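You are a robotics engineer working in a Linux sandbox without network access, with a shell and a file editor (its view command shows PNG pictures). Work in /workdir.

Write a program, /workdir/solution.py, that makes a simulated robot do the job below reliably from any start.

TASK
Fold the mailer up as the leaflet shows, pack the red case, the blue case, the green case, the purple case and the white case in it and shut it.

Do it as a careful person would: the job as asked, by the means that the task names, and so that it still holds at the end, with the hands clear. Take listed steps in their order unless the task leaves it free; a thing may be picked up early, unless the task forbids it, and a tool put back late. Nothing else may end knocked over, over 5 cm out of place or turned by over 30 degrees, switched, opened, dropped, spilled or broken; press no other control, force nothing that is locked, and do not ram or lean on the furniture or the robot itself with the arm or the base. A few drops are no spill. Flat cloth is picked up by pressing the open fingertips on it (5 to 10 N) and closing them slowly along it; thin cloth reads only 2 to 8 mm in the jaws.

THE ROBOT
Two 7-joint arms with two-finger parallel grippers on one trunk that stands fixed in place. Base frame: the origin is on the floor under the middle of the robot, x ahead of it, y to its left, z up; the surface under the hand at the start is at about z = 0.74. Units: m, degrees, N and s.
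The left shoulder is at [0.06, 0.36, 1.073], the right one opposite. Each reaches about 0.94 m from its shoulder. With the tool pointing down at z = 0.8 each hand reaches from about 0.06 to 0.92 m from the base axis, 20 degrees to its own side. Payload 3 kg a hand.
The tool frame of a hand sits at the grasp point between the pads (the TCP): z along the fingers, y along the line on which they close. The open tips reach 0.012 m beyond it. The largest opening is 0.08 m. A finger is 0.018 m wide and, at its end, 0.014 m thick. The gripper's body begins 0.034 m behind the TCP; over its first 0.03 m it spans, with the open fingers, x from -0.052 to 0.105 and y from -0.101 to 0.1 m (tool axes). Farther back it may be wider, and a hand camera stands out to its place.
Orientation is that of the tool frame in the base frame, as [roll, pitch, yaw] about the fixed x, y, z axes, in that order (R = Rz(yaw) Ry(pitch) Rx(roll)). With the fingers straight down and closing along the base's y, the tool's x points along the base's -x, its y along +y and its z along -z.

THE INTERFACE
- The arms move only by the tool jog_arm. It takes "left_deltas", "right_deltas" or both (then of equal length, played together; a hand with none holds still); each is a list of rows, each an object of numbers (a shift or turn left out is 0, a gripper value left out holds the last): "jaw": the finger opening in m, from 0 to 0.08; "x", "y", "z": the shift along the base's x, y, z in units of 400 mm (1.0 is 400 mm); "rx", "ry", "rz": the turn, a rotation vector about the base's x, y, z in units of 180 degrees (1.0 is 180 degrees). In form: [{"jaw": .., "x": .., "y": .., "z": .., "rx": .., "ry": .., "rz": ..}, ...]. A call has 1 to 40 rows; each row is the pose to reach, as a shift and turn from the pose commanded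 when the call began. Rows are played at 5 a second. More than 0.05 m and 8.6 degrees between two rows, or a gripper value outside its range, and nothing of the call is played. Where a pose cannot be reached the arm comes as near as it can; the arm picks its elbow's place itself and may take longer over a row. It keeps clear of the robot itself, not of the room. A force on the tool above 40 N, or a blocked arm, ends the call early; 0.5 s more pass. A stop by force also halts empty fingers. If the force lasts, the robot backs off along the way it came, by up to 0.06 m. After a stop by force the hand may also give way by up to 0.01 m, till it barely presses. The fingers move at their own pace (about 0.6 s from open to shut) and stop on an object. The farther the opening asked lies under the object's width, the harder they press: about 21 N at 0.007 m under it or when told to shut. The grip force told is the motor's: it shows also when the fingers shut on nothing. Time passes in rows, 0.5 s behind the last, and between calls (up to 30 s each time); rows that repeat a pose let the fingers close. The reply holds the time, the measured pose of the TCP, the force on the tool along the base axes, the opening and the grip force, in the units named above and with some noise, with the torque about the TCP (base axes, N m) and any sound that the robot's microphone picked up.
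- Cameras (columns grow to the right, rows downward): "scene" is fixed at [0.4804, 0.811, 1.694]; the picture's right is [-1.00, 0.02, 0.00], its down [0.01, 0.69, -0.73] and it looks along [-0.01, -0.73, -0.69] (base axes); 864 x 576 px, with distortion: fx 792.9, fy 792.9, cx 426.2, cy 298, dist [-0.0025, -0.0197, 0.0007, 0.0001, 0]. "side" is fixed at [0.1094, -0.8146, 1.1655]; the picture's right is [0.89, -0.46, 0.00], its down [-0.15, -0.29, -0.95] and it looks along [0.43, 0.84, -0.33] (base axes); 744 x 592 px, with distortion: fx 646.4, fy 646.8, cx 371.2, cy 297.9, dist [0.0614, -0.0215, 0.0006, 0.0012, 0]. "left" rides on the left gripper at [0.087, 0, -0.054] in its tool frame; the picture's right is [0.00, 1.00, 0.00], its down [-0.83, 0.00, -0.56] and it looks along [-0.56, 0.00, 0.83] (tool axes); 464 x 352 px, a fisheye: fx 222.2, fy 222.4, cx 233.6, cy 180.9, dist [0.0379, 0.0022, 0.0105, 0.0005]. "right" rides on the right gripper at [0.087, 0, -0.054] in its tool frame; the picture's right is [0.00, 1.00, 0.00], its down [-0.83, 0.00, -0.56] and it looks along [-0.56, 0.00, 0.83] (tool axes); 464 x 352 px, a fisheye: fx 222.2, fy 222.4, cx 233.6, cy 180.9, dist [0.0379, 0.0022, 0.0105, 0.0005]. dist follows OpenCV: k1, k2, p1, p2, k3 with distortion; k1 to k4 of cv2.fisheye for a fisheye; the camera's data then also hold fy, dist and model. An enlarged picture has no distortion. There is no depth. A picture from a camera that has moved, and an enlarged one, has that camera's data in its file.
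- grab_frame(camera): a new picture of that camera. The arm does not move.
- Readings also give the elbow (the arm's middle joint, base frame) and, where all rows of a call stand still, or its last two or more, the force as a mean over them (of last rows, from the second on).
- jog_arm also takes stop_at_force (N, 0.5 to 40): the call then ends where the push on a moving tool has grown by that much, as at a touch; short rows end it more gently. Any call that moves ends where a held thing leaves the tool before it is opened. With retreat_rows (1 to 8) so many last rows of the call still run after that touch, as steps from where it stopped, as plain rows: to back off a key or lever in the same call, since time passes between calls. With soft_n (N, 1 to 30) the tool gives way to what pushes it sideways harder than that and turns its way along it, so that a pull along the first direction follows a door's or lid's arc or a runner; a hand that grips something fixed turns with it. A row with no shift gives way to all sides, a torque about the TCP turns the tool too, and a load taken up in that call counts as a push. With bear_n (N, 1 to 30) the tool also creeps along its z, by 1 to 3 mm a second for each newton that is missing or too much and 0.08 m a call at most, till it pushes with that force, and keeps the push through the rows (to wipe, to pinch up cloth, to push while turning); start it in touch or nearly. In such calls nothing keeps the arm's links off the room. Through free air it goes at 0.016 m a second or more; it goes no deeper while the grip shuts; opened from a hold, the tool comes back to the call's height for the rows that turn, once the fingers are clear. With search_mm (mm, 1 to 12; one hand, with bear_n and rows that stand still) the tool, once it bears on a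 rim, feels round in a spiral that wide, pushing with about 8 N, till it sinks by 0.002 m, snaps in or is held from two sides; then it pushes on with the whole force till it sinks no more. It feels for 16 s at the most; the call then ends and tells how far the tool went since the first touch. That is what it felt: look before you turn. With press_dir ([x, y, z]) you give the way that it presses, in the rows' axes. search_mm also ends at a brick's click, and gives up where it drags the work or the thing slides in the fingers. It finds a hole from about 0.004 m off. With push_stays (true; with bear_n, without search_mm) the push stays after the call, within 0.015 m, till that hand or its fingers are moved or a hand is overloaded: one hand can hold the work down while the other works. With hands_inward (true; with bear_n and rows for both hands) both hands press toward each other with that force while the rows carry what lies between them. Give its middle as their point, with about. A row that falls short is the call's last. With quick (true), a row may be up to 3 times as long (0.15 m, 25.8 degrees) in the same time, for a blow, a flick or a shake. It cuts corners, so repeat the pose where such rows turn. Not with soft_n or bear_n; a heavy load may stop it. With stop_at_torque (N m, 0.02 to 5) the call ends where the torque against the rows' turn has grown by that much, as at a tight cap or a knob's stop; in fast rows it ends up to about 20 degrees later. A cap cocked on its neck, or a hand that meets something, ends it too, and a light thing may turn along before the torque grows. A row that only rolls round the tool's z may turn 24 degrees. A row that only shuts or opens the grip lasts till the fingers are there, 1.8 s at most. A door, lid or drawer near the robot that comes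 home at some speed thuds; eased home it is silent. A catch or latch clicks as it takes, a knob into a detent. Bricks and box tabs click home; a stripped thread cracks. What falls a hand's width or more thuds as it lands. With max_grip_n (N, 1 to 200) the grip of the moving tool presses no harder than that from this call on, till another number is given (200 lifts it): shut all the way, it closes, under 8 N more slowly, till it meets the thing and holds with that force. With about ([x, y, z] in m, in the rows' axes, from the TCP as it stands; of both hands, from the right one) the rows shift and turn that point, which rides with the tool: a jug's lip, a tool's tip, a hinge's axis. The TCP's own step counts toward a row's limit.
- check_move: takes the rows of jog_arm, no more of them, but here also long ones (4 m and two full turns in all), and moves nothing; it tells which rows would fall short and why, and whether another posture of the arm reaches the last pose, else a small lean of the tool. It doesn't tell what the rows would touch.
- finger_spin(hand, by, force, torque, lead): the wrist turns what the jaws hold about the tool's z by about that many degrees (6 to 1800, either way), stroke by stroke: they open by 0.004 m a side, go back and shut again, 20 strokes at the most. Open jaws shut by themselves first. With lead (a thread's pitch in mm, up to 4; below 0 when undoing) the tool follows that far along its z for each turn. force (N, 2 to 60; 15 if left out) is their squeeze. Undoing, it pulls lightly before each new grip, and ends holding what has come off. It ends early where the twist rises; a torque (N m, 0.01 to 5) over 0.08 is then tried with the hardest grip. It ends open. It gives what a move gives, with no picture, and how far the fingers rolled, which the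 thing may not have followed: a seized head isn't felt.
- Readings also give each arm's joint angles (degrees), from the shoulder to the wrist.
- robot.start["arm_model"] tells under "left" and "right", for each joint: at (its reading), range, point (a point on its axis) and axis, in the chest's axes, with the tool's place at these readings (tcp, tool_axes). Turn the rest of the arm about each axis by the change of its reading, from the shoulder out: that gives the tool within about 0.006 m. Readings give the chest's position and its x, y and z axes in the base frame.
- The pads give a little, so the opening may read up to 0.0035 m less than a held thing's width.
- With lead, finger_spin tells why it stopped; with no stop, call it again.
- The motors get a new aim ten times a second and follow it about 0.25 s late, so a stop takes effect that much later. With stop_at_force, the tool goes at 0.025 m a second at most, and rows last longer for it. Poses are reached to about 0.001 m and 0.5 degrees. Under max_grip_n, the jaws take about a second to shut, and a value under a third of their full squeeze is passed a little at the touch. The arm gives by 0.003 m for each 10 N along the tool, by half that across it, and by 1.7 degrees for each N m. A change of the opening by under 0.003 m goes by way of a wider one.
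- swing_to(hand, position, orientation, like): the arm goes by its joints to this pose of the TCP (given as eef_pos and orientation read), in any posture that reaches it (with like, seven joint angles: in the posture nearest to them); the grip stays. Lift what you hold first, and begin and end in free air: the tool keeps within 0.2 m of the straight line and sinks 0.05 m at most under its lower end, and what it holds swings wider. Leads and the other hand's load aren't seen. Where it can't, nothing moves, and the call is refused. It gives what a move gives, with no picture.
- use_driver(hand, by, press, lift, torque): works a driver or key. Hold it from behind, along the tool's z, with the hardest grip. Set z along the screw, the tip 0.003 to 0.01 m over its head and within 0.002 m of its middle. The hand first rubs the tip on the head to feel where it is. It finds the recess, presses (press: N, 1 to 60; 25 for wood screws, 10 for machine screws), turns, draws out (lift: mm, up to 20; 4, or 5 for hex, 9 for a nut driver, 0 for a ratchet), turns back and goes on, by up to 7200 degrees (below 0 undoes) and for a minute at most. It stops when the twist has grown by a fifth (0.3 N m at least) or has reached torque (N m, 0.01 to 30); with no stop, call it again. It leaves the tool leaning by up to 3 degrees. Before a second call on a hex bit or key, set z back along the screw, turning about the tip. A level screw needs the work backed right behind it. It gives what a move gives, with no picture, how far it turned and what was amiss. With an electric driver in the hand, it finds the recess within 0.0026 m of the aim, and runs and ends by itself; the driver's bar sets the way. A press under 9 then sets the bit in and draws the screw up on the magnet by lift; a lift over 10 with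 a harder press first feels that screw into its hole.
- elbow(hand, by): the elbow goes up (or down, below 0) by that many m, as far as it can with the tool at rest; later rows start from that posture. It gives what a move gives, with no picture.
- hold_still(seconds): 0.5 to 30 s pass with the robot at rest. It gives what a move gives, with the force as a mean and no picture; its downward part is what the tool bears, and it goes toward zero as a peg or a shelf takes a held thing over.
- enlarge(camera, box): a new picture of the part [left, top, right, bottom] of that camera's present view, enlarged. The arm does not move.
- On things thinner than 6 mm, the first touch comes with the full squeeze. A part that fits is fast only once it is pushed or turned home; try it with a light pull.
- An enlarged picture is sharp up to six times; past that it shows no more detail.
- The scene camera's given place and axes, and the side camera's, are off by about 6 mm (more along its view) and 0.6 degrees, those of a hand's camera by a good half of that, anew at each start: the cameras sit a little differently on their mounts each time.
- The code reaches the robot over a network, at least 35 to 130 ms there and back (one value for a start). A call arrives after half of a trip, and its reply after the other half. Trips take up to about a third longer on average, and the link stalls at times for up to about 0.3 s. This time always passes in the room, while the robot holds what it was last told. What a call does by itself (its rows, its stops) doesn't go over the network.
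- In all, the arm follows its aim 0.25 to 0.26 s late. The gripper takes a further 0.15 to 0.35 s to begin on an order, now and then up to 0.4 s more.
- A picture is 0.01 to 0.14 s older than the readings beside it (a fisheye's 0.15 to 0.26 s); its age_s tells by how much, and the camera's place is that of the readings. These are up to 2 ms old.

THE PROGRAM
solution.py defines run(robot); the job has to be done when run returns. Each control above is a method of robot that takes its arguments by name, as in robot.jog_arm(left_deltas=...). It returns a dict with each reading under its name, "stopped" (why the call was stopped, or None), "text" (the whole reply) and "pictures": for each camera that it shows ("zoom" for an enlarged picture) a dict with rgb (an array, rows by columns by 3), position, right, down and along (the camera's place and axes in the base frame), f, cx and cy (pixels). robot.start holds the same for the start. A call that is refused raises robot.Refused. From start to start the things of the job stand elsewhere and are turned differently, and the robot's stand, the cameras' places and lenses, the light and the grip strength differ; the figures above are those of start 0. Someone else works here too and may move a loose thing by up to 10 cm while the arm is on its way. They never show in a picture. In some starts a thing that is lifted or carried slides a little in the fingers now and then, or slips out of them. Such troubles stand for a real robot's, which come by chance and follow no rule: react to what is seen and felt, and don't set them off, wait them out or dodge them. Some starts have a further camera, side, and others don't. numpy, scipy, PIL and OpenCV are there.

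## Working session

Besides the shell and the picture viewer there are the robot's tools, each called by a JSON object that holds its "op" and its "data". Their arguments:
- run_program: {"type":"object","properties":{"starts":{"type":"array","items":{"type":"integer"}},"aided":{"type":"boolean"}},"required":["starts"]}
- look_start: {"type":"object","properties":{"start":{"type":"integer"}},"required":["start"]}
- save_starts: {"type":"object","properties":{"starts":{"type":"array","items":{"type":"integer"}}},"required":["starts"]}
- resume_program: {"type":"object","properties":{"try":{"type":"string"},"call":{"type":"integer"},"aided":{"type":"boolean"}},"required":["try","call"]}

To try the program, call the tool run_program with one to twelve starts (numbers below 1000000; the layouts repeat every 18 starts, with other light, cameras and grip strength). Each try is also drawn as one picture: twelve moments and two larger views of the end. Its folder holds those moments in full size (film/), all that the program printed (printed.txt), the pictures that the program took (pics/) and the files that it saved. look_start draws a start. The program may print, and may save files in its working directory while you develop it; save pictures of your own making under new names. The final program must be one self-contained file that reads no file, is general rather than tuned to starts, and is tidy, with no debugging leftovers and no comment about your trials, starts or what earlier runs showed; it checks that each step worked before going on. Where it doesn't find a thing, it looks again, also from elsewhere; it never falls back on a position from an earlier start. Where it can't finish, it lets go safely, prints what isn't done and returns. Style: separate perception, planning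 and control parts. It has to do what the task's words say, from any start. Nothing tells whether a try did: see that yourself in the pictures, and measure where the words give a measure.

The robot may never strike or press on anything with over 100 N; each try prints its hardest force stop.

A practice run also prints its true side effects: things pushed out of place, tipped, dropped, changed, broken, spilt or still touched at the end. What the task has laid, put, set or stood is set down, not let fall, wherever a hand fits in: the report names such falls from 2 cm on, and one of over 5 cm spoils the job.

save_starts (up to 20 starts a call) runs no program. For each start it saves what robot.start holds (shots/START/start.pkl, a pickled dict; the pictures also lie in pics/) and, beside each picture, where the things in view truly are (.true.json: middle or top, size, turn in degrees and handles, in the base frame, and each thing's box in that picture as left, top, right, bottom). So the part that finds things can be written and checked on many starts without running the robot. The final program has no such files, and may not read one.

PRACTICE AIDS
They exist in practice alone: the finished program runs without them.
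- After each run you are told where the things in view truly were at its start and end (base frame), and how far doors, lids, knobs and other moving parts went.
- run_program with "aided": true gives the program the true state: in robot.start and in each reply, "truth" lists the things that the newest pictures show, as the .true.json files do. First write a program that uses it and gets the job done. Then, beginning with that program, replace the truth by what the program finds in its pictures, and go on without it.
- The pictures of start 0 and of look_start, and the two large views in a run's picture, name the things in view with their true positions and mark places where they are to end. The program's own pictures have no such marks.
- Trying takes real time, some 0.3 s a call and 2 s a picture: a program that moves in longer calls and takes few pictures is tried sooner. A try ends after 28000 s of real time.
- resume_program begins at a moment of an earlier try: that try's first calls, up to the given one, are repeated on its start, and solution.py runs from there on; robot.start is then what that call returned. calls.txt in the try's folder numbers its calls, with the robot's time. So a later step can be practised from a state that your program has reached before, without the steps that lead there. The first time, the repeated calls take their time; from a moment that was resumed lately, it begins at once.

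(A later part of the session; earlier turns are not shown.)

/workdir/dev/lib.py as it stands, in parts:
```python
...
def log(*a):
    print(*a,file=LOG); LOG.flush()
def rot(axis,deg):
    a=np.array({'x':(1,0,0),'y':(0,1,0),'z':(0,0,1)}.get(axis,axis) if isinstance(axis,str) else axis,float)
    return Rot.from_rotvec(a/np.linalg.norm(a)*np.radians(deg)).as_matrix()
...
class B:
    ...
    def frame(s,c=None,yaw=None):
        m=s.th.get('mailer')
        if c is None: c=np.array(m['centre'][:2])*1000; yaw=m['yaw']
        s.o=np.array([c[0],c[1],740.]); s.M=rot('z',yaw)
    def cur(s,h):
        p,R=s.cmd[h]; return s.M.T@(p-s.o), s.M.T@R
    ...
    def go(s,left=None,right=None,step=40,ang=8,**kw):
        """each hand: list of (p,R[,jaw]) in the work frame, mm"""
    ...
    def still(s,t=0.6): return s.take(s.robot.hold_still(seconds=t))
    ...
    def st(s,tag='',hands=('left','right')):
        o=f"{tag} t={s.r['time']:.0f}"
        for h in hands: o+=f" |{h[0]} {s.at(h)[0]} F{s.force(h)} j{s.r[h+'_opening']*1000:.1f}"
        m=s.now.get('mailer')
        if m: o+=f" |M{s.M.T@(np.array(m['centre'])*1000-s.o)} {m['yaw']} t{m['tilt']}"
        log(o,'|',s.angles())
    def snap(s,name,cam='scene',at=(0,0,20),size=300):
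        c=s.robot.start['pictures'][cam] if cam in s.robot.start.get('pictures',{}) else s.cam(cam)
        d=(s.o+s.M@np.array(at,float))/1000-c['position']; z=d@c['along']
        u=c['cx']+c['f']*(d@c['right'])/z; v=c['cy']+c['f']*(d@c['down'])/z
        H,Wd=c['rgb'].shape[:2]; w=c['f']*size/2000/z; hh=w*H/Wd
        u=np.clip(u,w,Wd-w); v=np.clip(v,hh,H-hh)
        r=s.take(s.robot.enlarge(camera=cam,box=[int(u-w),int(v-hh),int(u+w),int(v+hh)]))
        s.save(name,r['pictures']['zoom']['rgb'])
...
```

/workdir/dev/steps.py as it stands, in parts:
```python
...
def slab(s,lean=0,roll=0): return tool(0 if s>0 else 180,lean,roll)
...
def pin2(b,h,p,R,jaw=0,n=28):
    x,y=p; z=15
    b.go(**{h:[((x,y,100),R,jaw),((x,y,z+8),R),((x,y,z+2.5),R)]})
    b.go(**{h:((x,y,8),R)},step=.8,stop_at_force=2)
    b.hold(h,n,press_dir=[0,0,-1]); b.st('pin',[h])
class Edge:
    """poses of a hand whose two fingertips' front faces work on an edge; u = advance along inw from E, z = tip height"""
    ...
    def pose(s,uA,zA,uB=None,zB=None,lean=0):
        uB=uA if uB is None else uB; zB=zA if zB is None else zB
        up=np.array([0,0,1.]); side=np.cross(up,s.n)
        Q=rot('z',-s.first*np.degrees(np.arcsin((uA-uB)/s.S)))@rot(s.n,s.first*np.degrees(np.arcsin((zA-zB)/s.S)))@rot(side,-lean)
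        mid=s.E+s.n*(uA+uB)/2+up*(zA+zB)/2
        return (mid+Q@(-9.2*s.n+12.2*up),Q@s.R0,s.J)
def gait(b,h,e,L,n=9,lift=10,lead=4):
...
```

```bash
cd /workdir && ./show; tail -1 runs/023*/calls.txt
```

```text
/workdir/runs/023_start4
start t=216 |l [-48.8  84.4  14.9] F[-3.3  0.9 27.7] j80.1 |r [  -1.7 -168.1  107.6] F[ 0.3 -0.1  0.2] j35.9 |M[0. 0. 1.] -76.0 t0 | fw=29 iw=1 lbe=89 ls=76 rbe=86 wt=1
slab t=219 |r [  63.1 -169.4   37.4] F[-0.2  0.3 -0.5] j30.1 |M[0. 0. 1.] -76.0 t0 | fw=29 iw=1 lbe=89 ls=76 rfe=85 wt=1
push t=221 |r [  62.6 -119.5   65. ] F[ 1.3 -2.3  0. ] j30.0 |M[0.5 1.9 1. ] -76.0 t0 | fw=59 iw=4 lbe=89 ls=76 rfe=85 wt=5
push t=224 |r [ 61.8 -88.6  73.9] F[-0.4 -2.3 -0.6] j29.5 |M[0.5 1.9 1. ] -76.0 t0 | fw=84 iw=5 lbe=89 ls=76 rfe=88 wt=6
push t=226 |r [ 62.  -65.3  69.7] F[-0.9 -2.7  5.2] j30.1 |M[0.5 1.9 1. ] -76.0 t0 | fw=99 iw=11 lbe=89 rfe=139 rs=76 wt=14
push t=227 |r [ 61.9 -54.9  63. ] F[  2.4 -19.   22.7] j28.0 |M[0.5 1.9 1. ] -76.0 t0 | fw=102 iw=10 lbe=89 rfe=148 rs=73 wt=24
push t=228 |r [ 61.7 -53.5  62.2] F[  5.  -24.3  30.5] j27.8 |M[0.5 1.9 1. ] -75.0 t0 | fw=103 iw=8 lbe=89 rfe=146 rs=71 wt=24
   ! ['stopped in row 2 (right hand): the force on the tool passed its limit at 46 N (the readings are from after the stop); the commanded pose is now the measured one']
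down t=229 |r [ 61.7 -50.4  65.9] F[-0.8 -2.2  7.3] j30.7 |M[-0.7  9.5  1. ] -73.0 t0 | fw=102 iw=7 lbe=89 rfe=138 rs=69 wt=20
   ! ['stopped in row 11 (right hand): the force on the tool passed its limit at 41 N (the readings are from after the stop); the commanded pose is now the measured one']
down t=232 |r [ 60.8 -44.   65.3] F[-0.2 -1.6  6.8] j30.4 |M[-2.7 14.1  1. ] -69.0 t0 | fw=103 iw=6 lbe=89 rfe=137 rs=67 wt=20
   ! ['stopped in row 12 (right hand): the force on the tool passed its limit at 42 N (the readings are from after the stop); the commanded pose is now the measured one']
down t=235 |r [ 60.9 -40.3  64.7] F[-0.5 -1.1  2.5] j30.1 |M[-4.6 26.9  1. ] -68.0 t0 | fw=98 iw=3 lbe=89 ls=66 rfe=111 rs=66 wt=15

104 234.9 s enlarge
```

View /workdir/v/m.png

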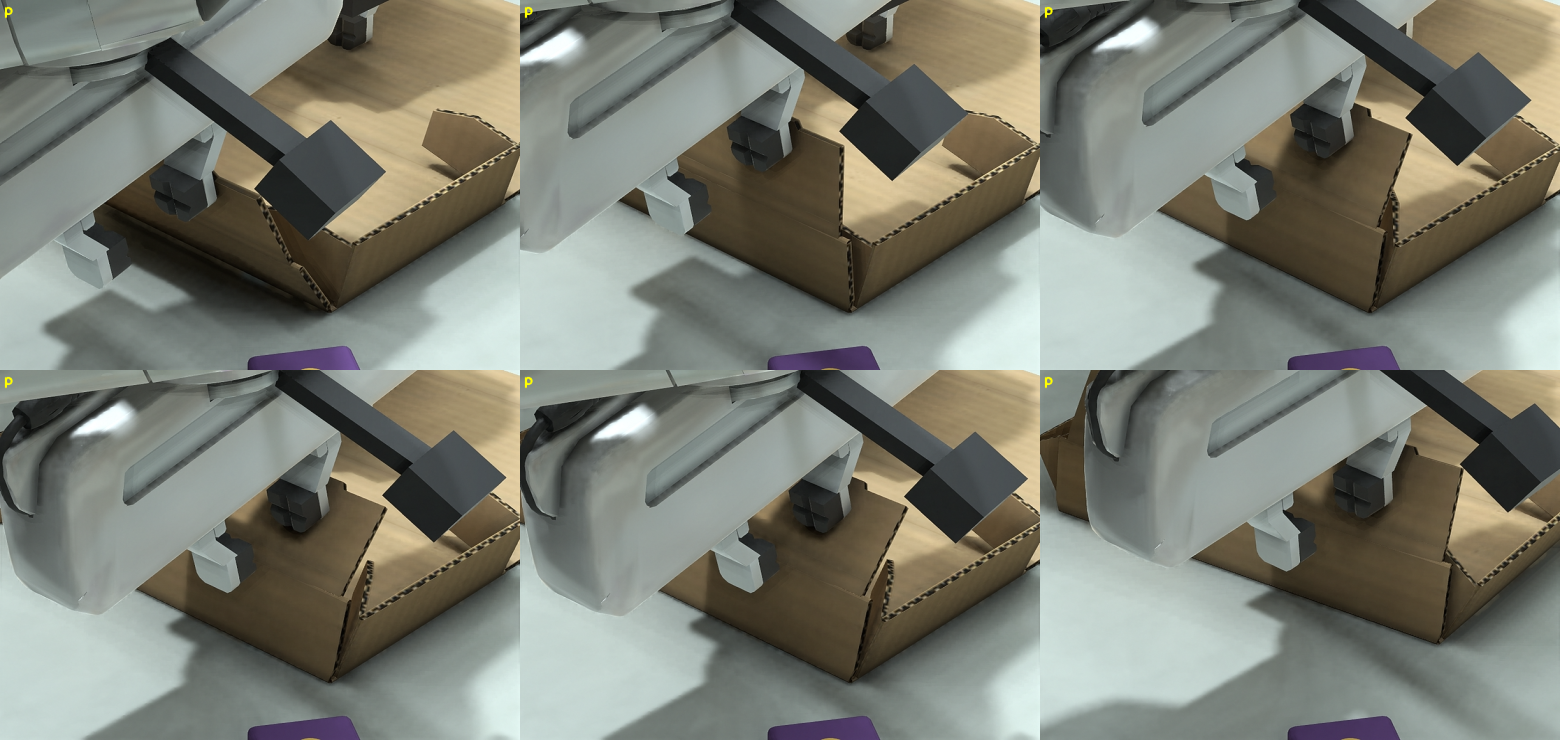

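```bash
cd /workdir && cat >> dev/steps.py <<'E'
def dvec(a): return np.array([-np.cos(np.radians(a)),np.sin(np.radians(a))])
def nvec(a): return np.array([-np.sin(np.radians(a)),-np.cos(np.radians(a))])
def chain(fw,wt,iw,r): 
    ps=fw+wt+iw
    return np.array([-56.5,1.4])+36.8*dvec(fw)+7.2*dvec(fw+wt)+r*dvec(ps)+1.4*nvec(ps)
def curl(b,h,e,u0,states,ov=11):
    def P(fw,wt):
        iw=min(14,wt); ps=fw+wt+iw; F=min(9,200/(42*np.sin(np.radians(wt+iw)))); f=F*-dvec(fw)
        c=chain(fw,wt,iw,35)-(0,ov) if ps<90 else chain(fw,wt,iw,35-ov)
        c=c+f/(1.3,2.5)
        return e.pose(c[0]+135.5+u0,c[1],lean=np.clip((ps-80)*.4,0,22))
    for a,c in zip(states,states[1:]):
        b.go(**{h:[P(*s) for s in np.linspace(a,c,6)[1:]]}); b.st(' curl %s'%(c,),[h])
E
cat > dev/e15.py <<'E'
def run(robot):
    b=B(robot); b.frame(); b.st('start')
    e=Edge((0,-135.5),(0,1),36)
    p,R,J=e.pose(-5,100)
    b.go(right=[((100,-100,130),slab(1)),(p,R,J)],left=((-50,85,110),slab(-1),80))
    pin2(b,'left',(-50,85),slab(-1),80,28)
    u,pre=gait(b,'right',e,76,n=8,lift=12)
    curl(b,'right',e,u-7,[(6,4),(13,14),(16,35),(18,55),(20,75),(22,95),(40,92),(58,86)])
    b.snap('up','side',(0,-60,40),300)
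    b.still(10); b.st('dwelt',['right'])
    b.go(right=[e.pose(45,55,lean=22),e.pose(5,55,lean=22),e.pose(0,100,lean=10)],step=10); b.st('rel',['right'])
    b.snap('rel','side',(0,-60,40),300)
E
./mk dev/steps.py dev/e15.py
```

```text
(no output)
```

{"op": "resume_program", "data": {"try": "020_start4", "call": 63, "aided": true}}

```text
start 4: the program ran to its end; ended at 228 s after 24 calls; force stops 0; side effects: parcel is still touched; parcel lid is still touched; picture: runs/024_start4/film.png
truly, at the start (base frame, m): mailer middle [0.547, 0.011, 0.741], turned -76.0 degrees; red case middle [0.559, 0.287, 0.753], turned -109.0 degrees; mailer inside top [0.549, 0.012, 0.743], turned -76.0 degrees; blue case middle [0.748, 0.236, 0.753], turned 63.0 degrees; green case middle [0.633, 0.238, 0.753], turned -141.0 degrees; purple case middle [0.435, -0.18, 0.753], turned -25.0 degrees; white case middle [0.752, -0.123, 0.753], turned 8.0 degrees; mailer right back ear middle [0.647, -0.083, 0.741], turned to 0.0 degrees (shut 90.0, open 0.0); mailer right side middle [0.575, -0.101, 0.741], turned to 0.0 degrees (shut 90.0, open 0.0); mailer right lid wing middle [0.716, -0.056, 0.741], turned to 0.0 degrees (shut 90.0, open 0.0); wooden cloth tray middle [0.564, -0.32, 0.76], turned -90.0 degrees; mailer right front ear middle [0.501, -0.118, 0.741], turned to 0.0 degrees (shut 90.0, open 0.0); mailer back wall middle [0.621, 0.029, 0.741], turned to -0.0 degrees (shut 90.0, open 0.0); mailer lid middle [0.689, 0.045, 0.741], turned to -0.0 degrees (shut 90.0, open 0.0); casting flask middle [0.734, 0.48, 0.816], turned 90.0 degrees; mailer lid flap middle [0.752, 0.061, 0.741], turned to 0.0 degrees (shut 90.0, open 0.0)
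truly, at the end (base frame, m): mailer middle [0.559, 0.009, 0.741], turned -76.0 degrees; red case middle [0.559, 0.287, 0.753], turned -109.0 degrees; mailer inside top [0.561, 0.01, 0.743], turned -76.0 degrees; blue case middle [0.748, 0.236, 0.753], turned 63.0 degrees; green case middle [0.633, 0.238, 0.753], turned -141.0 degrees; purple case middle [0.481, -0.154, 0.753], turned -21.0 degrees; white case middle [0.752, -0.123, 0.753], turned 8.0 degrees; mailer left back ear middle [0.592, 0.1, 0.764], turned to 89.2 degrees (shut 90.0, open 0.0); mailer back wall middle [0.632, 0.027, 0.741], turned to 0.2 degrees (shut 90.0, open 0.0); mailer lid middle [0.7, 0.044, 0.741], turned to -0.1 degrees (shut 90.0, open 0.0); mailer left lid wing middle [0.677, 0.147, 0.741], turned to 0.2 degrees (shut 90.0, open 0.0); mailer inner wall middle [0.473, -0.012, 0.789], turned to 1.5 degrees (shut 90.0, open 0.0); mailer left side middle [0.535, 0.107, 0.76], turned to 76.4 degrees (shut 90.0, open 0.0); mailer wall top middle [0.475, -0.011, 0.768], turned to 46.6 degrees (shut 90.0, open 0.0); mailer front wall middle [0.49, -0.008, 0.753], turned to 37.3 degrees (shut 90.0, open 0.0); mailer right back ear middle [0.631, -0.055, 0.764], turned to 85.8 degrees (shut 90.0, open 0.0)
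truly, parts that move: mailer right back ear turns from 90 (shut) to 0 (open) degrees: 0 at the start, 0 to 85.8 on the way, 85.8 at the end; mailer right side turns from 90 (shut) to 0 (open) degrees: 0 at the start, 0 to 77.2 on the way, 77.2 at the end; mailer right lid wing turns from 90 (shut) to 0 (open) degrees: 0 at the start, 0 to 0 on the way, -0 at the end; mailer right front ear turns from 90 (shut) to 0 (open) degrees: 0 at the start, 0 to 87.9 on the way, 87.9 at the end; mailer back wall turns from 90 (shut) to 0 (open) degrees: -0 at the start, -0 to 0.2 on the way, 0.2 at the end; mailer lid turns from 90 (shut) to 0 (open) degrees: -0 at the start, -0.1 to -0 on the way, -0.1 at the end; mailer lid flap turns from 90 (shut) to 0 (open) degrees: 0 at the start, 0 to 0 on the way, 0 at the end; mailer left side turns from 90 (shut) to 0 (open) degrees: 76.4 at the start, 76.4 to 76.4 on the way, 76.4 at the end
```

```bash
cd /workdir && ./show; tail -1 runs/024*/calls.txt
```

```text
/workdir/runs/024_start4
start t=177 |l [-58.   -0.5  98.6] F[-0.9  0.8 -1.3] j20.0 |r [82.9 78.9 91.1] F[-0.3 -0.  -0.5] j0.1 |M[0. 0. 1.] -76.0 t0 | lbe=89 lfe=94 ls=76 rbe=86 rs=77
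pin t=186 |l [-48.   85.8  14.9] F[-6.7 -5.8 25.7] j79.8 |M[1.2 0.7 1. ] -76.0 t0 | lbe=89 ls=76 rbe=86
low t=190 |r [  -0.9 -150.6   12.4] F[ 0.6 -1.3  1.3] j35.9 |M[1.5 1.7 1. ] -76.0 t0 | lbe=89 ls=76 rfe=85
 push u=6.9 t=195 |r [  -1.  -142.7   12.5] F[ 1.6 -7.9  1.3] j35.7 |M[1.7 2.7 1. ] -77.0 t0 | lbe=89 ls=76 rfe=85
 lifted t=198 |r [   0.9 -141.5   17.8] F[ 2.  -6.3  2.2] j35.5 |M[1.9 3.6 1. ] -76.0 t0 | fw=5 iw=2 lbe=89 ls=76 rfe=85 wt=3
 swapped t=201 |r [   3.  -140.9   17.7] F[ 0.6 -4.5  0.9] j36.3 |M[2.9 3.4 1. ] -76.0 t0 | fw=5 iw=2 lbe=89 ls=76 rfe=85 wt=3
 both t=202 |r [   0.5 -139.6   12.4] F[ 2.1 -9.7  3.1] j36.2 |M[2.9 3.4 1. ] -76.0 t0 | fw=5 iw=2 lbe=89 ls=76 rfe=85 wt=3
 curl (13, 14) t=204 |r [   0.4 -132.5   34. ] F[ 0.7 -9.3  0.6] j36.2 |M[3.2 4.4 1. ] -76.0 t0 | fw=14 iw=10 lbe=89 ls=76 rfe=85 wt=12
 curl (16, 35) t=206 |r [   0.5 -120.8   48.7] F[ 2.4 -8.   3.1] j36.2 |M[2.2 4.6 1. ] -76.0 t0 | fw=19 iw=14 lbe=89 lfe=94 ls=76 wt=25
 curl (18, 55) t=207 |r [   0.3 -105.5   55.1] F[ 1.  -4.4  0.8] j36.2 |M[2.2 4.6 1. ] -76.0 t0 | fw=19 iw=13 lbe=89 lfe=94 ls=76 wt=49
 curl (20, 75) t=209 |r [ -1.  -94.8  54.5] F[-0.  -5.5  2.3] j36.2 |M[2.2 4.6 1. ] -76.0 t0 | fw=34 iw=8 lbe=89 lfe=94 rfe=85 wt=52
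 curl (22, 95) t=210 |r [ -0.7 -84.3  49.1] F[ 0.  -5.7  2.4] j36.2 |M[2.2 4.6 1. ] -76.0 t0 | fw=34 iw=8 lbe=89 lfe=94 rfe=85 wt=86
 curl (40, 92) t=212 |r [ -0.9 -73.6  51.4] F[ 0.2 -4.4  2.4] j36.2 |M[2.2 4.6 1. ] -76.0 t0 | fw=48 iw=8 lbe=89 lfe=94 rfe=85 wt=89
 curl (58, 86) t=214 |r [ -0.5 -60.8  54.4] F[-1.  -2.2  3.1] j36.2 |M[3.2 4.4 1. ] -76.0 t0 | fw=66 iw=6 lbe=89 lfe=94 rfe=88 wt=83
dwelt t=224 |r [ -0.3 -60.5  54.5] F[-0.9 -2.5  2.2] j36.2 |M[3.2 4.4 1. ] -76.0 t0 | fw=67 iw=6 lbe=89 lfe=94 rfe=88 wt=82
rel t=228 |r [   0.4 -147.   110.5] F[ 0.  -0.2  0.1] j36.2 |M[3.2 4.4 1. ] -76.0 t0 | fw=37 iw=2 lbe=89 ls=76 rbe=86 wt=47

87 228.0 s enlarge
```

View /workdir/v/m.png

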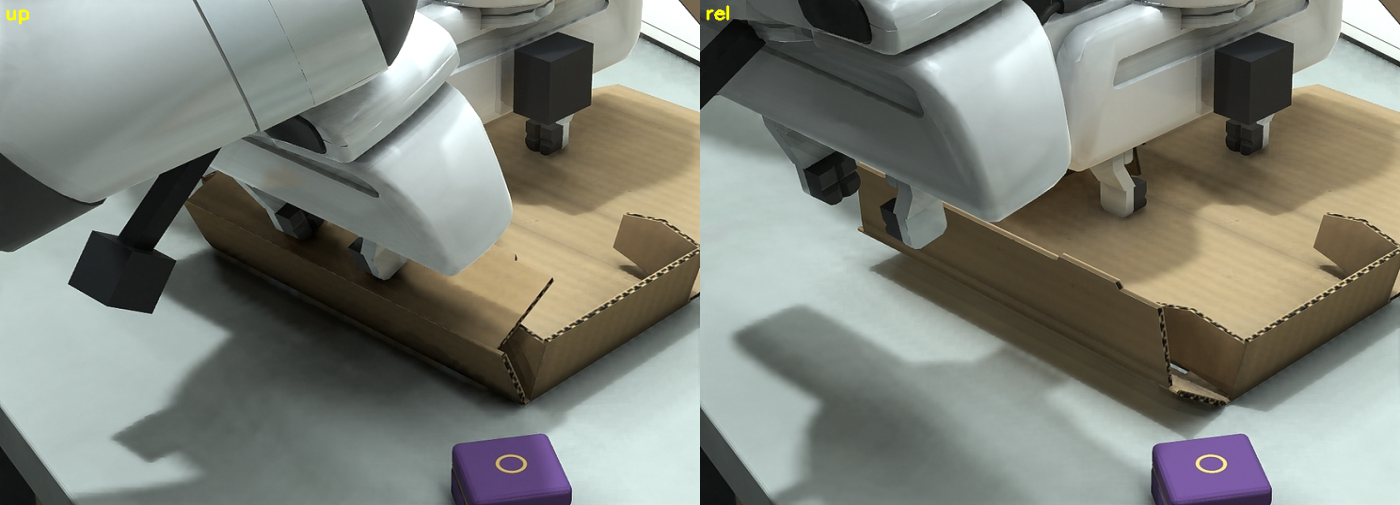

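```bash
cd /workdir && cat > dev/e16.py <<'E'
def run(robot):
    b=B(robot); b.frame(); b.st('start'); x=62
    def T(y,z,J=28,rho=10):
        Q=rot('x',rho); return (np.array([x,y,z])+Q@np.array([0,-J/2-13,12.2]),Q@slab(1),J)
    b.go(right=[T(-105,100),T(-105,48)]); b.st('slab',['right'])
    S=[(37,47,2),(55,68,6),(68,84,6),(80,88,6),(90,86,4)]
    for a,c in zip(S,S[1:]):
        b.go(right=[T(*(chain(*s,26)+(2,0))) for s in np.linspace(a,c,7)[1:]]); b.st('push',['right'])
        if c[0]>60: b.snap('p','side',(50,-50,40),200)
    for z in (36,30,24,18):
        b.go(right=[T(-19,z,rho=np.interp(z,[20,42],[0,10]))],step=2); b.st('down',['right'])
        if z in(30,18): b.snap('p','side',(50,-50,40),200)
E
./mk dev/steps.py dev/e16.py
```

```text
(no output)
```

{"op": "resume_program", "data": {"try": "024_start4", "call": 87, "aided": true}}

```text
start 4: the program ran to its end; ended at 244 s after 15 calls; force stops 1, the hardest at 44 N; side effects: parcel is still touched; parcel inner is still touched; parcel lid is still touched; picture: runs/025_start4/film.png
truly, at the start (base frame, m): mailer middle [0.547, 0.011, 0.741], turned -76.0 degrees; red case middle [0.559, 0.287, 0.753], turned -109.0 degrees; mailer inside top [0.549, 0.012, 0.743], turned -76.0 degrees; blue case middle [0.748, 0.236, 0.753], turned 63.0 degrees; green case middle [0.633, 0.238, 0.753], turned -141.0 degrees; purple case middle [0.435, -0.18, 0.753], turned -25.0 degrees; white case middle [0.752, -0.123, 0.753], turned 8.0 degrees; mailer right back ear middle [0.647, -0.083, 0.741], turned to 0.0 degrees (shut 90.0, open 0.0); mailer right side middle [0.575, -0.101, 0.741], turned to 0.0 degrees (shut 90.0, open 0.0); mailer right lid wing middle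 [0.716, -0.056, 0.741], turned to 0.0 degrees (shut 90.0, open 0.0); wooden cloth tray middle [0.564, -0.32, 0.76], turned -90.0 degrees; mailer right front ear middle [0.501, -0.118, 0.741], turned to 0.0 degrees (shut 90.0, open 0.0); mailer back wall middle [0.621, 0.029, 0.741], turned to -0.0 degrees (shut 90.0, open 0.0); mailer lid middle [0.689, 0.045, 0.741], turned to -0.0 degrees (shut 90.0, open 0.0); casting flask middle [0.734, 0.48, 0.816], turned 90.0 degrees; mailer lid flap middle [0.752, 0.061, 0.741], turned to 0.0 degrees (shut 90.0, open 0.0)
truly, at the end (base frame, m): mailer middle [0.563, 0.01, 0.741], turned -76.0 degrees; red case middle [0.559, 0.287, 0.753], turned -109.0 degrees; mailer inside top [0.565, 0.01, 0.743], turned -76.0 degrees; blue case middle [0.748, 0.236, 0.753], turned 63.0 degrees; green case middle [0.633, 0.238, 0.753], turned -141.0 degrees; purple case middle [0.481, -0.154, 0.753], turned -21.0 degrees; white case middle [0.752, -0.123, 0.753], turned 8.0 degrees; mailer right front ear middle [0.537, -0.075, 0.761], turned to 108.3 degrees (shut 90.0, open 0.0); mailer left back ear middle [0.596, 0.097, 0.761], turned to 89.2 degrees (shut 90.0, open 0.0); mailer back wall middle [0.636, 0.028, 0.741], turned to 0.0 degrees (shut 90.0, open 0.0); mailer wall top middle [0.511, -0.003, 0.779], turned to 84.8 degrees (shut 90.0, open 0.0); mailer inner wall middle [0.532, 0.002, 0.779], turned to 6.0 degrees (shut 90.0, open 0.0); mailer right side middle [0.587, -0.085, 0.76], turned to 87.3 degrees (shut 90.0, open 0.0); mailer front wall middle [0.508, -0.004, 0.76], turned to 89.5 degrees (shut 90.0, open 0.0); mailer lid middle [0.704, 0.045, 0.741], turned to -0.0 degrees (shut 90.0, open 0.0); mailer left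 lid wing middle [0.681, 0.148, 0.742], turned to 0.2 degrees (shut 90.0, open 0.0)
truly, parts that move: mailer right back ear turns from 90 (shut) to 0 (open) degrees: 0 at the start, 0 to 85.8 on the way, 85.8 at the end; mailer right side turns from 90 (shut) to 0 (open) degrees: 0 at the start, 0 to 89.1 on the way, 87.3 at the end; mailer right lid wing turns from 90 (shut) to 0 (open) degrees: 0 at the start, 0 to 0 on the way, -0 at the end; mailer right front ear turns from 90 (shut) to 0 (open) degrees: 0 at the start, 0 to 130.9 on the way, 108.3 at the end; mailer back wall turns from 90 (shut) to 0 (open) degrees: -0 at the start, -0 to 0.2 on the way, 0 at the end; mailer lid turns from 90 (shut) to 0 (open) degrees: -0 at the start, -0.2 to -0 on the way, -0 at the end; mailer lid flap turns from 90 (shut) to 0 (open) degrees: 0 at the start, 0 to 0 on the way, 0 at the end; mailer left side turns from 90 (shut) to 0 (open) degrees: 76.4 at the start, 76.4 to 76.4 on the way, 76.4 at the end
```

```bash
cd /workdir && ./show; tail -1 runs/025*/calls.txt
```

```text
/workdir/runs/025_start4
start t=228 |l [-49.5  84.6  14.9] F[-3.4  0.8 27.3] j80.1 |r [  -4.  -151.4  110.3] F[0.3 0.  0.2] j35.9 |M[0. 0. 1.] -76.0 t0 | fw=29 iw=2 lbe=89 ls=76 rbe=86 wt=54
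slab t=231 |r [  62.8 -132.3   54.9] F[-0.2  0.3 -0.2] j28.1 |M[0. 0. 1.] -76.0 t0 | fw=29 iw=2 lbe=89 ls=76 rfe=86 wt=54
push t=233 |r [ 62.1 -85.7  67.1] F[-0.9 -1.  -0.7] j27.8 |M[0. 0. 1.] -76.0 t0 | fw=53 iw=3 lbe=89 ls=76 rfe=86 wt=75
push t=235 |r [ 62.7 -66.9  58.7] F[ 0.7 -1.9  3. ] j27.8 |M[0. 0. 1.] -76.0 t0 | fw=68 iw=5 lbe=89 rfe=92 rs=77 wt=85
push t=237 |r [ 62.7 -56.2  53.5] F[ 0.5 -1.8  4.7] j27.8 |M[0. 0. 1.] -76.0 t0 | fw=81 iw=6 lbe=89 rfe=112 rs=81 wt=84
push t=239 |r [ 62.7 -49.3  50.6] F[-0.2 -2.2  5.5] j27.8 |M[0. 0. 1.] -76.0 t0 | fw=90 iw=6 lbe=89 rfe=126 rs=86 wt=83
down t=240 |r [ 62.7 -47.2  50.1] F[ 0.2 -5.  10.7] j27.5 |M[0. 0. 1.] -76.0 t0 | fw=92 iw=6 lbe=89 rfe=130 rs=88 wt=83
down t=241 |r [ 62.7 -46.6  50.2] F[ 2.5 -7.2 21.2] j27.4 |M[0. 0. 1.] -76.0 t0 | fw=92 iw=6 lbe=89 rfe=130 rs=88 wt=84
down t=243 |r [ 62.6 -45.6  50.5] F[  3.8 -12.4  33.8] j26.6 |M[0. 0. 1.] -76.0 t0 | fw=93 iw=6 lbe=89 rfe=131 rs=89 wt=84
   ! ['stopped in row 2 (right hand): the force on the tool passed its limit at 44 N (the readings are from after the stop); the commanded pose is now the measured one']
down t=244 |r [ 63.1 -43.3  51.9] F[0.2 0.7 3.8] j29.6 |M[-0.   4.1  1. ] -76.0 t0 | fw=92 iw=6 lbe=89 rfe=111 rs=87 wt=83

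102 243.8 s enlarge
```

View /workdir/v/m.png

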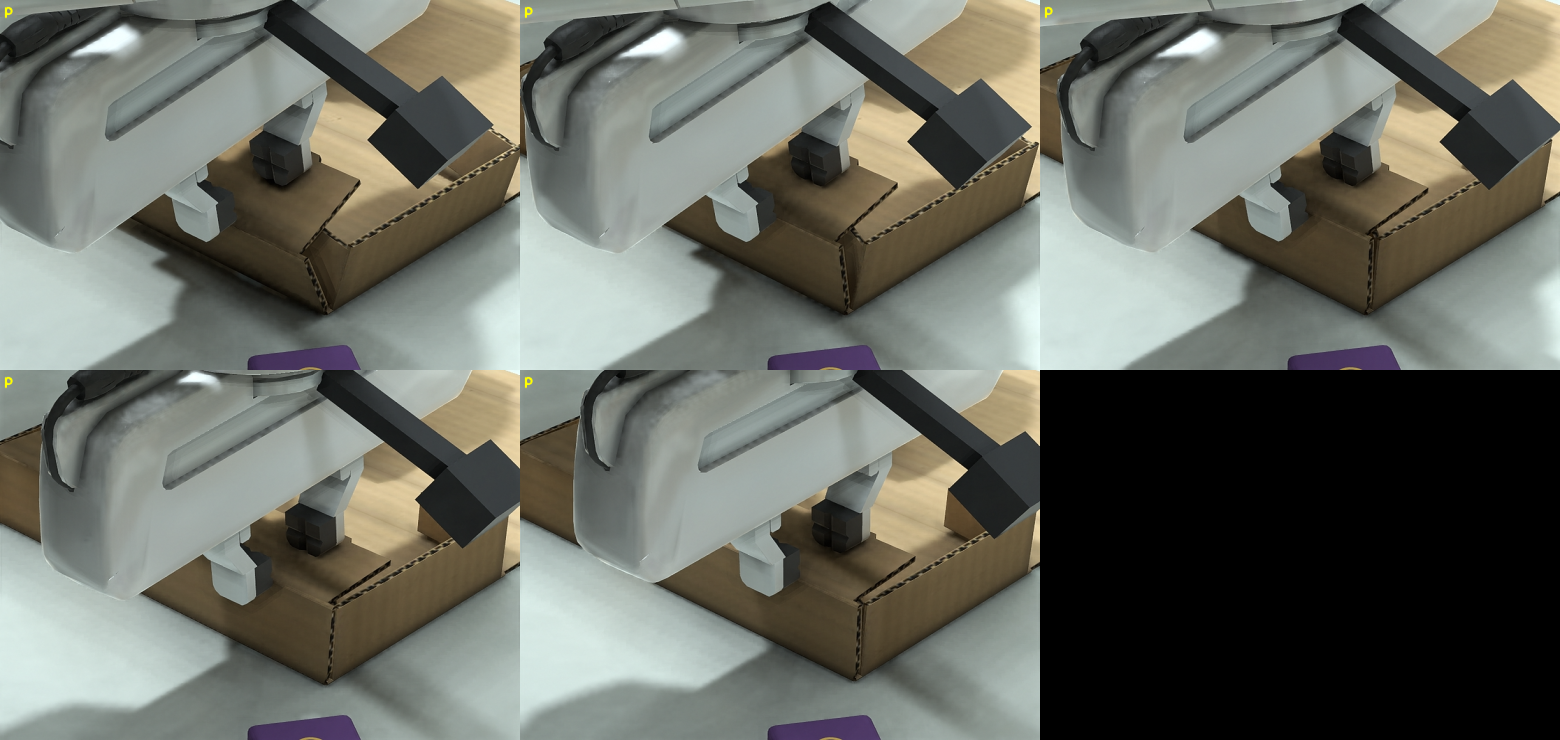

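```bash
cd /workdir && cat > dev/e16.py <<'E'
def run(robot):
    b=B(robot); b.frame(); b.st('start'); x=62
    def T(y,z,J=28,rho=8):
        Q=rot('x',rho); return (np.array([x,y,z])+Q@np.array([0,-J/2-13,12.2]),Q@slab(1),J)
    def cn(fw): return np.array([-56.5,1.4])+36.8*dvec(fw)+1.4*nvec(fw)+(2,-5)
    b.go(right=[T(-112,100),T(-112,30),T(-108,20)]); b.st('slab',['right'])
    for W in ([cn(f) for f in range(35,66,5)],[cn(f) for f in range(70,91,5)],[(-56,36),(-55,39),(-53,41),(-50,42)],[(-45,42),(-40,42)],[(-35,42),(-30,42),(-25,42),(-19,42)]):
        b.go(right=[T(*w) for w in W]); b.st('push',['right']); b.snap('p','side',(50,-50,40),200)
    for z in (36,30,24,18):
        if b.go(right=[T(-19,z,rho=np.interp(z,[20,42],[0,8]))],step=2): break
        b.st('down',['right'])
    b.snap('p','side',(50,-50,40),200)
E
./mk dev/steps.py dev/e16.py
```

```text
(no output)
```

{"op": "resume_program", "data": {"try": "024_start4", "call": 87, "aided": true}}

```text
start 4: the program ran to its end; ended at 245 s after 17 calls; force stops 0; side effects: parcel is still touched; parcel front is still touched; parcel lid is still touched; parcel inner is still touched; picture: runs/026_start4/film.png
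truly, at the start (base frame, m): mailer middle [0.547, 0.011, 0.741], turned -76.0 degrees; red case middle [0.559, 0.287, 0.753], turned -109.0 degrees; mailer inside top [0.549, 0.012, 0.743], turned -76.0 degrees; blue case middle [0.748, 0.236, 0.753], turned 63.0 degrees; green case middle [0.633, 0.238, 0.753], turned -141.0 degrees; purple case middle [0.435, -0.18, 0.753], turned -25.0 degrees; white case middle [0.752, -0.123, 0.753], turned 8.0 degrees; mailer right back ear middle [0.647, -0.083, 0.741], turned to 0.0 degrees (shut 90.0, open 0.0); mailer right side middle [0.575, -0.101, 0.741], turned to 0.0 degrees (shut 90.0, open 0.0); mailer right lid wing middle [0.716, -0.056, 0.741], turned to 0.0 degrees (shut 90.0, open 0.0); wooden cloth tray middle [0.564, -0.32, 0.76], turned -90.0 degrees; mailer right front ear middle [0.501, -0.118, 0.741], turned to 0.0 degrees (shut 90.0, open 0.0); mailer back wall middle [0.621, 0.029, 0.741], turned to -0.0 degrees (shut 90.0, open 0.0); mailer lid middle [0.689, 0.045, 0.741], turned to -0.0 degrees (shut 90.0, open 0.0); casting flask middle [0.734, 0.48, 0.816], turned 90.0 degrees; mailer lid flap middle [0.752, 0.061, 0.741], turned to 0.0 degrees (shut 90.0, open 0.0)
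truly, at the end (base frame, m): mailer middle [0.573, 0.01, 0.741], turned -70.0 degrees; red case middle [0.559, 0.287, 0.753], turned -109.0 degrees; blue case middle [0.748, 0.236, 0.753], turned 63.0 degrees; green case middle [0.633, 0.238, 0.753], turned -141.0 degrees; purple case middle [0.481, -0.154, 0.753], turned -21.0 degrees; white case middle [0.752, -0.123, 0.753], turned 8.0 degrees; mailer back wall middle [0.644, 0.036, 0.741], turned to 0.2 degrees (shut 90.0, open 0.0); mailer right front ear middle [0.578, -0.099, 0.761], turned to 154.2 degrees (shut 90.0, open 0.0); mailer left back ear middle [0.59, 0.12, 0.769], turned to 89.2 degrees (shut 90.0, open 0.0); mailer front wall middle [0.53, -0.005, 0.757], turned to 125.1 degrees (shut 90.0, open 0.0); mailer wall top middle [0.541, -0.001, 0.775], turned to -12.8 degrees (shut 90.0, open 0.0); mailer inner wall middle [0.547, 0.001, 0.795], turned to -4.3 degrees (shut 90.0, open 0.0); mailer lid middle [0.709, 0.06, 0.741], turned to -0.1 degrees (shut 90.0, open 0.0); mailer right side middle [0.611, -0.094, 0.753], turned to 39.1 degrees (shut 90.0, open 0.0); mailer left lid wing middle [0.676, 0.16, 0.742], turned to 0.2 degrees (shut 90.0, open 0.0); mailer left side middle [0.535, 0.115, 0.753], turned to 39.1 degrees (shut 90.0, open 0.0)
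truly, parts that move: mailer right back ear turns from 90 (shut) to 0 (open) degrees: 0 at the start, 0 to 85.8 on the way, 85.8 at the end; mailer right side turns from 90 (shut) to 0 (open) degrees: 0 at the start, 0 to 77.7 on the way, 39.1 at the end; mailer right lid wing turns from 90 (shut) to 0 (open) degrees: 0 at the start, 0 to 0 on the way, 0 at the end; mailer right front ear turns from 90 (shut) to 0 (open) degrees: 0 at the start, 0 to 159 on the way, 154.2 at the end; mailer back wall turns from 90 (shut) to 0 (open) degrees: -0 at the start, -0 to 2.6 on the way, 0.2 at the end; mailer lid turns from 90 (shut) to 0 (open) degrees: -0 at the start, -0.2 to -0 on the way, -0.1 at the end; mailer lid flap turns from 90 (shut) to 0 (open) degrees: 0 at the start, 0 to 0 on the way, 0 at the end; mailer left back ear turns from 90 (shut) to 0 (open) degrees: 89.2 at the start, 89.2 to 89.2 on the way, 89.2 at the end
```

```bash
cd /workdir && ./show; tail -1 runs/026*/calls.txt
```

```text
/workdir/runs/026_start4
start t=228 |l [-49.5  84.6  14.9] F[-3.4  0.8 27.3] j80.1 |r [  -4.  -151.4  110.3] F[0.3 0.  0.2] j35.9 |M[0. 0. 1.] -76.0 t0 | fw=29 iw=2 lbe=89 ls=76 rbe=86 wt=54
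slab t=232 |r [  62.9 -136.2   27.9] F[-0.2  0.4 -0.1] j28.1 |M[0. 0. 1.] -76.0 t0 | fw=29 iw=2 lbe=89 ls=76 rfe=86 wt=54
push t=234 |r [  63.3 -101.4   38.9] F[ 2.5 -6.2  4. ] j27.4 |M[0. 0. 1.] -76.0 t0 | fw=64 lbe=89 ls=76 rfe=86 wt=50
push t=235 |r [ 62.8 -85.8  41.6] F[ 0.4 -4.6 -0.6] j27.5 |M[0.2 1.  1. ] -76.0 t0 | fw=91 lbe=89 rfe=100 rs=78 wt=50
push t=237 |r [ 63.6 -81.8  46.8] F[ 1.3 -6.5 -4.4] j27.1 |M[0.2 1.  4. ] -76.0 t3 | bw=3 fw=93 lbe=89 rfe=103 rs=78 wt=49
push t=238 |r [ 65.7 -73.9  45.5] F[  5.3 -14.5  -2.7] j26.1 |M[1.5 5.8 3. ] -74.0 t2 | bw=2 fw=95 lbe=89 rfe=121 rs=77 wt=44
push t=240 |r [ 67.7 -53.6  45.5] F[ 11.5 -15.9  -2.1] j25.9 |M[ 2.4 13.8  4. ] -70.0 t2 | bw=3 fw=107 iw=-4 lbe=89 ls=66 rfe=151 rs=65 wt=17
down t=241 |r [ 67.7 -52.3  42.8] F[  9.7 -14.5   0.2] j26.1 |M[ 2.4 13.8  2. ] -70.0 t1 | fw=110 iw=-4 lbe=89 ls=61 rfe=152 rs=61 wt=14
down t=242 |r [ 67.2 -49.5  41.4] F[ 11.9 -11.6   6.5] j26.6 |M[ 2.4 13.8  1. ] -70.0 t0 | fw=116 iw=-4 lbe=89 ls=53 rfe=156 rs=53 wt=3
down t=244 |r [ 66.9 -46.4  40.2] F[ 9.9 -9.4 14.8] j27.0 |M[ 2.4 13.8  1. ] -70.0 t0 | fw=121 iw=-4 lbe=89 ls=47 rfe=159 rs=47 wt=-6
down t=245 |r [ 66.4 -45.2  39.2] F[ 10.4 -10.8  20.6] j27.3 |M[ 2.4 13.8  1. ] -70.0 t0 | fw=125 iw=-4 lbe=89 ls=40 rfe=155 rs=40 wt=-12

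104 244.9 s enlarge
```

View /workdir/v/m.png

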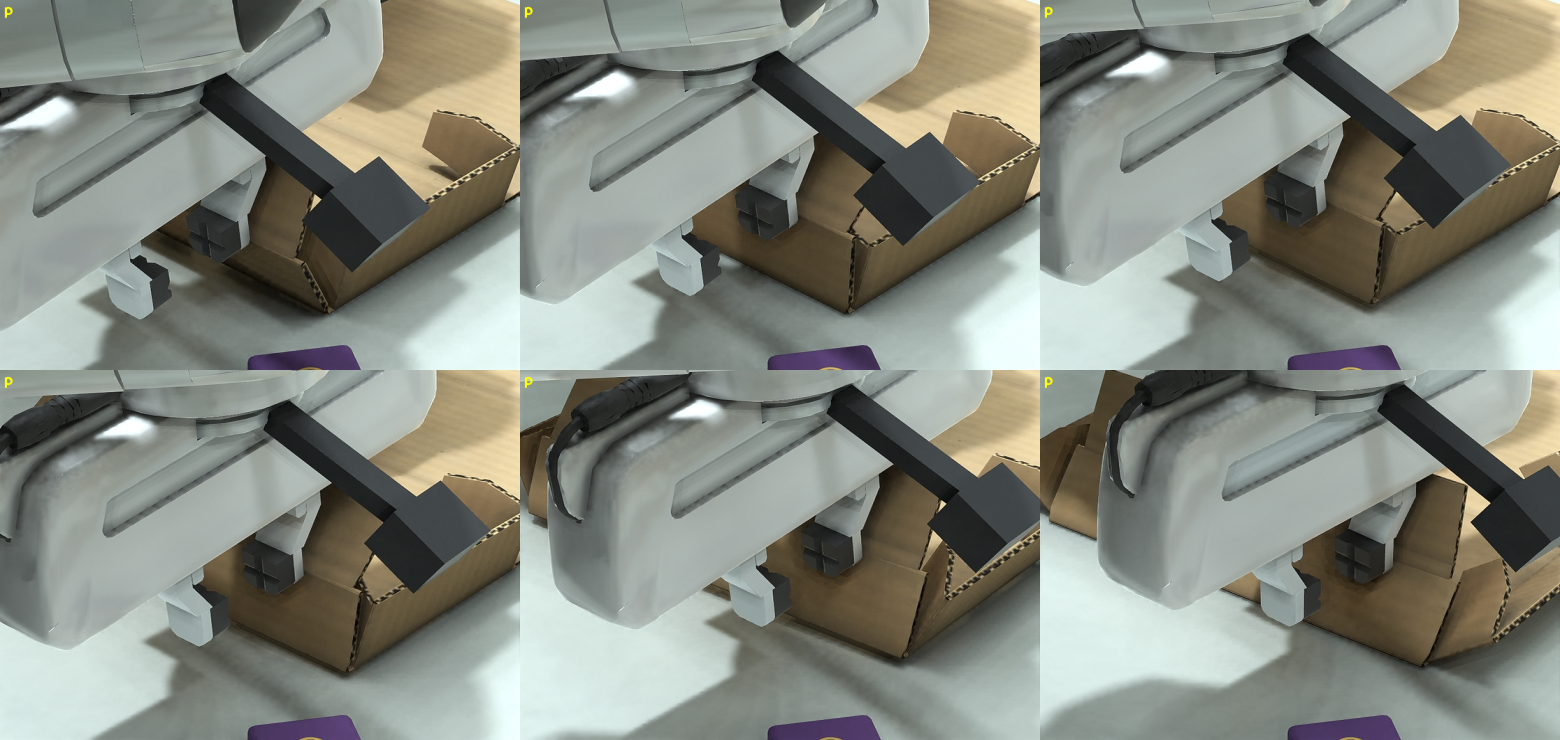

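```bash
cd /workdir && cat > dev/e17.py <<'E'
def run(robot):
    b=B(robot); b.frame(); b.st('start'); x=62
    def O(y,z,J=28,rho=10):
        Q=rot('x',rho); return (np.array([x,y,z])+Q@np.array([0,J/2,12.2]),Q@slab(1),J)
    p,R=b.cur('right'); log(p-rot('x',10)@np.array([0,14,12.2]))
    for k in range(2):
        b.go(right=[O(-57.5,34,32,20)]*3,step=3); b.st('lift',['right'])
        b.go(right=[O(-57.5,33,32,8)]*3,step=3); b.st('press',['right'])
    b.snap('p','side',(50,-50,40),200)
    for z in (30,26,22,18,14):
        if b.go(right=[O(-57.5,z,32,np.interp(z,[20,33],[0,8]))]*2,step=2): break
        b.st('down',['right'])
    b.snap('p','side',(50,-50,40),200)
E
./mk dev/steps.py dev/e17.py; cat runs/025*/calls.txt | sed -n 88,102p
```

```text
88 231.3 s jog_arm
89 233.1 s jog_arm
90 234.9 s jog_arm
91 235.0 s grab_frame
92 235.1 s enlarge
93 237.0 s jog_arm
94 237.1 s enlarge
95 239.0 s jog_arm
96 239.1 s enlarge
97 240.1 s jog_arm
98 241.3 s jog_arm
99 241.4 s enlarge
100 242.7 s jog_arm
101 243.7 s jog_arm
102 243.8 s enlarge
```

{"op": "resume_program", "data": {"try": "025_start4", "call": 95, "aided": true}}

```text
start 4: the program ran to its end; ended at 252 s after 12 calls; force stops 0; side effects: parcel is still touched; parcel front is still touched; parcel inner is still touched; parcel lid is still touched; picture: runs/027_start4/film.png
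truly, at the start (base frame, m): mailer middle [0.547, 0.011, 0.741], turned -76.0 degrees; red case middle [0.559, 0.287, 0.753], turned -109.0 degrees; mailer inside top [0.549, 0.012, 0.743], turned -76.0 degrees; blue case middle [0.748, 0.236, 0.753], turned 63.0 degrees; green case middle [0.633, 0.238, 0.753], turned -141.0 degrees; purple case middle [0.435, -0.18, 0.753], turned -25.0 degrees; white case middle [0.752, -0.123, 0.753], turned 8.0 degrees; mailer right back ear middle [0.647, -0.083, 0.741], turned to 0.0 degrees (shut 90.0, open 0.0); mailer right side middle [0.575, -0.101, 0.741], turned to 0.0 degrees (shut 90.0, open 0.0); mailer right lid wing middle [0.716, -0.056, 0.741], turned to 0.0 degrees (shut 90.0, open 0.0); wooden cloth tray middle [0.564, -0.32, 0.76], turned -90.0 degrees; mailer right front ear middle [0.501, -0.118, 0.741], turned to 0.0 degrees (shut 90.0, open 0.0); mailer back wall middle [0.621, 0.029, 0.741], turned to -0.0 degrees (shut 90.0, open 0.0); mailer lid middle [0.689, 0.045, 0.741], turned to -0.0 degrees (shut 90.0, open 0.0); casting flask middle [0.734, 0.48, 0.816], turned 90.0 degrees; mailer lid flap middle [0.752, 0.061, 0.741], turned to 0.0 degrees (shut 90.0, open 0.0)
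truly, at the end (base frame, m): mailer middle [0.559, 0.009, 0.741], turned -76.0 degrees; red case middle [0.559, 0.287, 0.753], turned -109.0 degrees; mailer inside top [0.561, 0.01, 0.743], turned -76.0 degrees; blue case middle [0.748, 0.236, 0.753], turned 63.0 degrees; green case middle [0.633, 0.238, 0.753], turned -141.0 degrees; purple case middle [0.481, -0.154, 0.753], turned -21.0 degrees; white case middle [0.752, -0.123, 0.753], turned 8.0 degrees; mailer right front ear middle [0.527, -0.075, 0.76], turned to 93.9 degrees (shut 90.0, open 0.0); mailer left back ear middle [0.593, 0.095, 0.759], turned to 89.2 degrees (shut 90.0, open 0.0); mailer back wall middle [0.632, 0.027, 0.741], turned to 0.1 degrees (shut 90.0, open 0.0); mailer right side middle [0.583, -0.084, 0.76], turned to 90.5 degrees (shut 90.0, open 0.0); mailer inner wall middle [0.523, 0.0, 0.764], turned to 39.7 degrees (shut 90.0, open 0.0); mailer front wall middle [0.505, -0.004, 0.76], turned to 90.8 degrees (shut 90.0, open 0.0); mailer wall top middle [0.508, -0.004, 0.778], turned to 97.0 degrees (shut 90.0, open 0.0); mailer lid middle [0.7, 0.044, 0.741], turned to -0.1 degrees (shut 90.0, open 0.0); mailer left lid wing middle [0.677, 0.147, 0.742], turned to 0.2 degrees (shut 90.0, open 0.0)
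truly, parts that move: mailer right back ear turns from 90 (shut) to 0 (open) degrees: 0 at the start, 0 to 85.8 on the way, 85.8 at the end; mailer right side turns from 90 (shut) to 0 (open) degrees: 0 at the start, 0 to 90.5 on the way, 90.5 at the end; mailer right lid wing turns from 90 (shut) to 0 (open) degrees: 0 at the start, 0 to 0 on the way, 0 at the end; mailer right front ear turns from 90 (shut) to 0 (open) degrees: 0 at the start, 0 to 125.7 on the way, 93.9 at the end; mailer back wall turns from 90 (shut) to 0 (open) degrees: -0 at the start, -0 to 0.2 on the way, 0.1 at the end; mailer lid turns from 90 (shut) to 0 (open) degrees: -0 at the start, -0.2 to -0 on the way, -0.1 at the end; mailer lid flap turns from 90 (shut) to 0 (open) degrees: 0 at the start, 0 to 0 on the way, 0 at the end; mailer left back ear turns from 90 (shut) to 0 (open) degrees: 89.2 at the start, 89.2 to 89.2 on the way, 89.2 at the end
```

```bash
cd /workdir && ./show; tail -1 runs/027*/calls.txt
```

```text
/workdir/runs/027_start4
start t=239 |l [-49.4  84.7  14.9] F[-3.   1.2 27.3] j80.1 |r [ 62.6 -49.6  50.6] F[-0.1 -2.4  5.5] j27.7 |M[0. 0. 1.] -76.0 t0 | fw=90 iw=6 lbe=89 rfe=126 rs=86 wt=83
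[ 62.6 -61.3  36.2]
lift t=240 |r [ 62.8 -46.6  49.3] F[-0.2 -3.2  3.2] j32.1 |M[0. 0. 1.] -76.0 t0 | fw=91 iw=4 lbe=89 rfe=112 rs=85 wt=79
press t=242 |r [ 62.9 -43.5  50.1] F[ 2.8 -4.9 12.3] j31.5 |M[0. 0. 1.] -76.0 t0 | fw=92 iw=11 lbe=89 rfe=114 rs=86 wt=78
lift t=243 |r [ 62.7 -46.1  49.6] F[ 1.2 -0.6  3. ] j32.2 |M[0. 0. 1.] -76.0 t0 | fw=91 iw=5 lbe=89 rfe=103 rs=86 wt=78
press t=245 |r [ 62.4 -43.3  48. ] F[ 0.8 -2.8  9.9] j31.5 |M[0. 0. 1.] -76.0 t0 | fw=92 iw=12 lbe=89 rfe=104 rs=88 wt=82
down t=246 |r [ 62.4 -42.8  46.8] F[ 1.5 -6.3 12.8] j31.5 |M[0. 0. 1.] -76.0 t0 | fw=91 iw=14 lbe=89 rfe=103 rs=89 wt=84
down t=248 |r [ 62.1 -42.3  44.4] F[ 3.4 -7.3 19.5] j31.5 |M[0. 0. 1.] -76.0 t0 | fw=91 iw=20 lbe=89 rfe=103 rs=90 wt=84
down t=249 |r [ 62.1 -41.5  44.3] F[  3.5 -11.   28.9] j31.6 |M[0. 0. 1.] -76.0 t0 | fw=91 iw=24 lbe=89 rfe=102 rs=90 wt=83
down t=250 |r [ 61.8 -40.9  38.6] F[ 1.7 -8.7 24.9] j32.9 |M[0. 0. 1.] -76.0 t0 | fw=91 iw=44 lbe=89 rfe=102 rs=90 wt=76
down t=252 |r [ 62.1 -41.2  25.7] F[-0.2 -1.5  6. ] j32.5 |M[0. 0. 1.] -76.0 t0 | fw=91 iw=40 lbe=89 rfe=94 rs=90 wt=97

107 251.6 s enlarge
```

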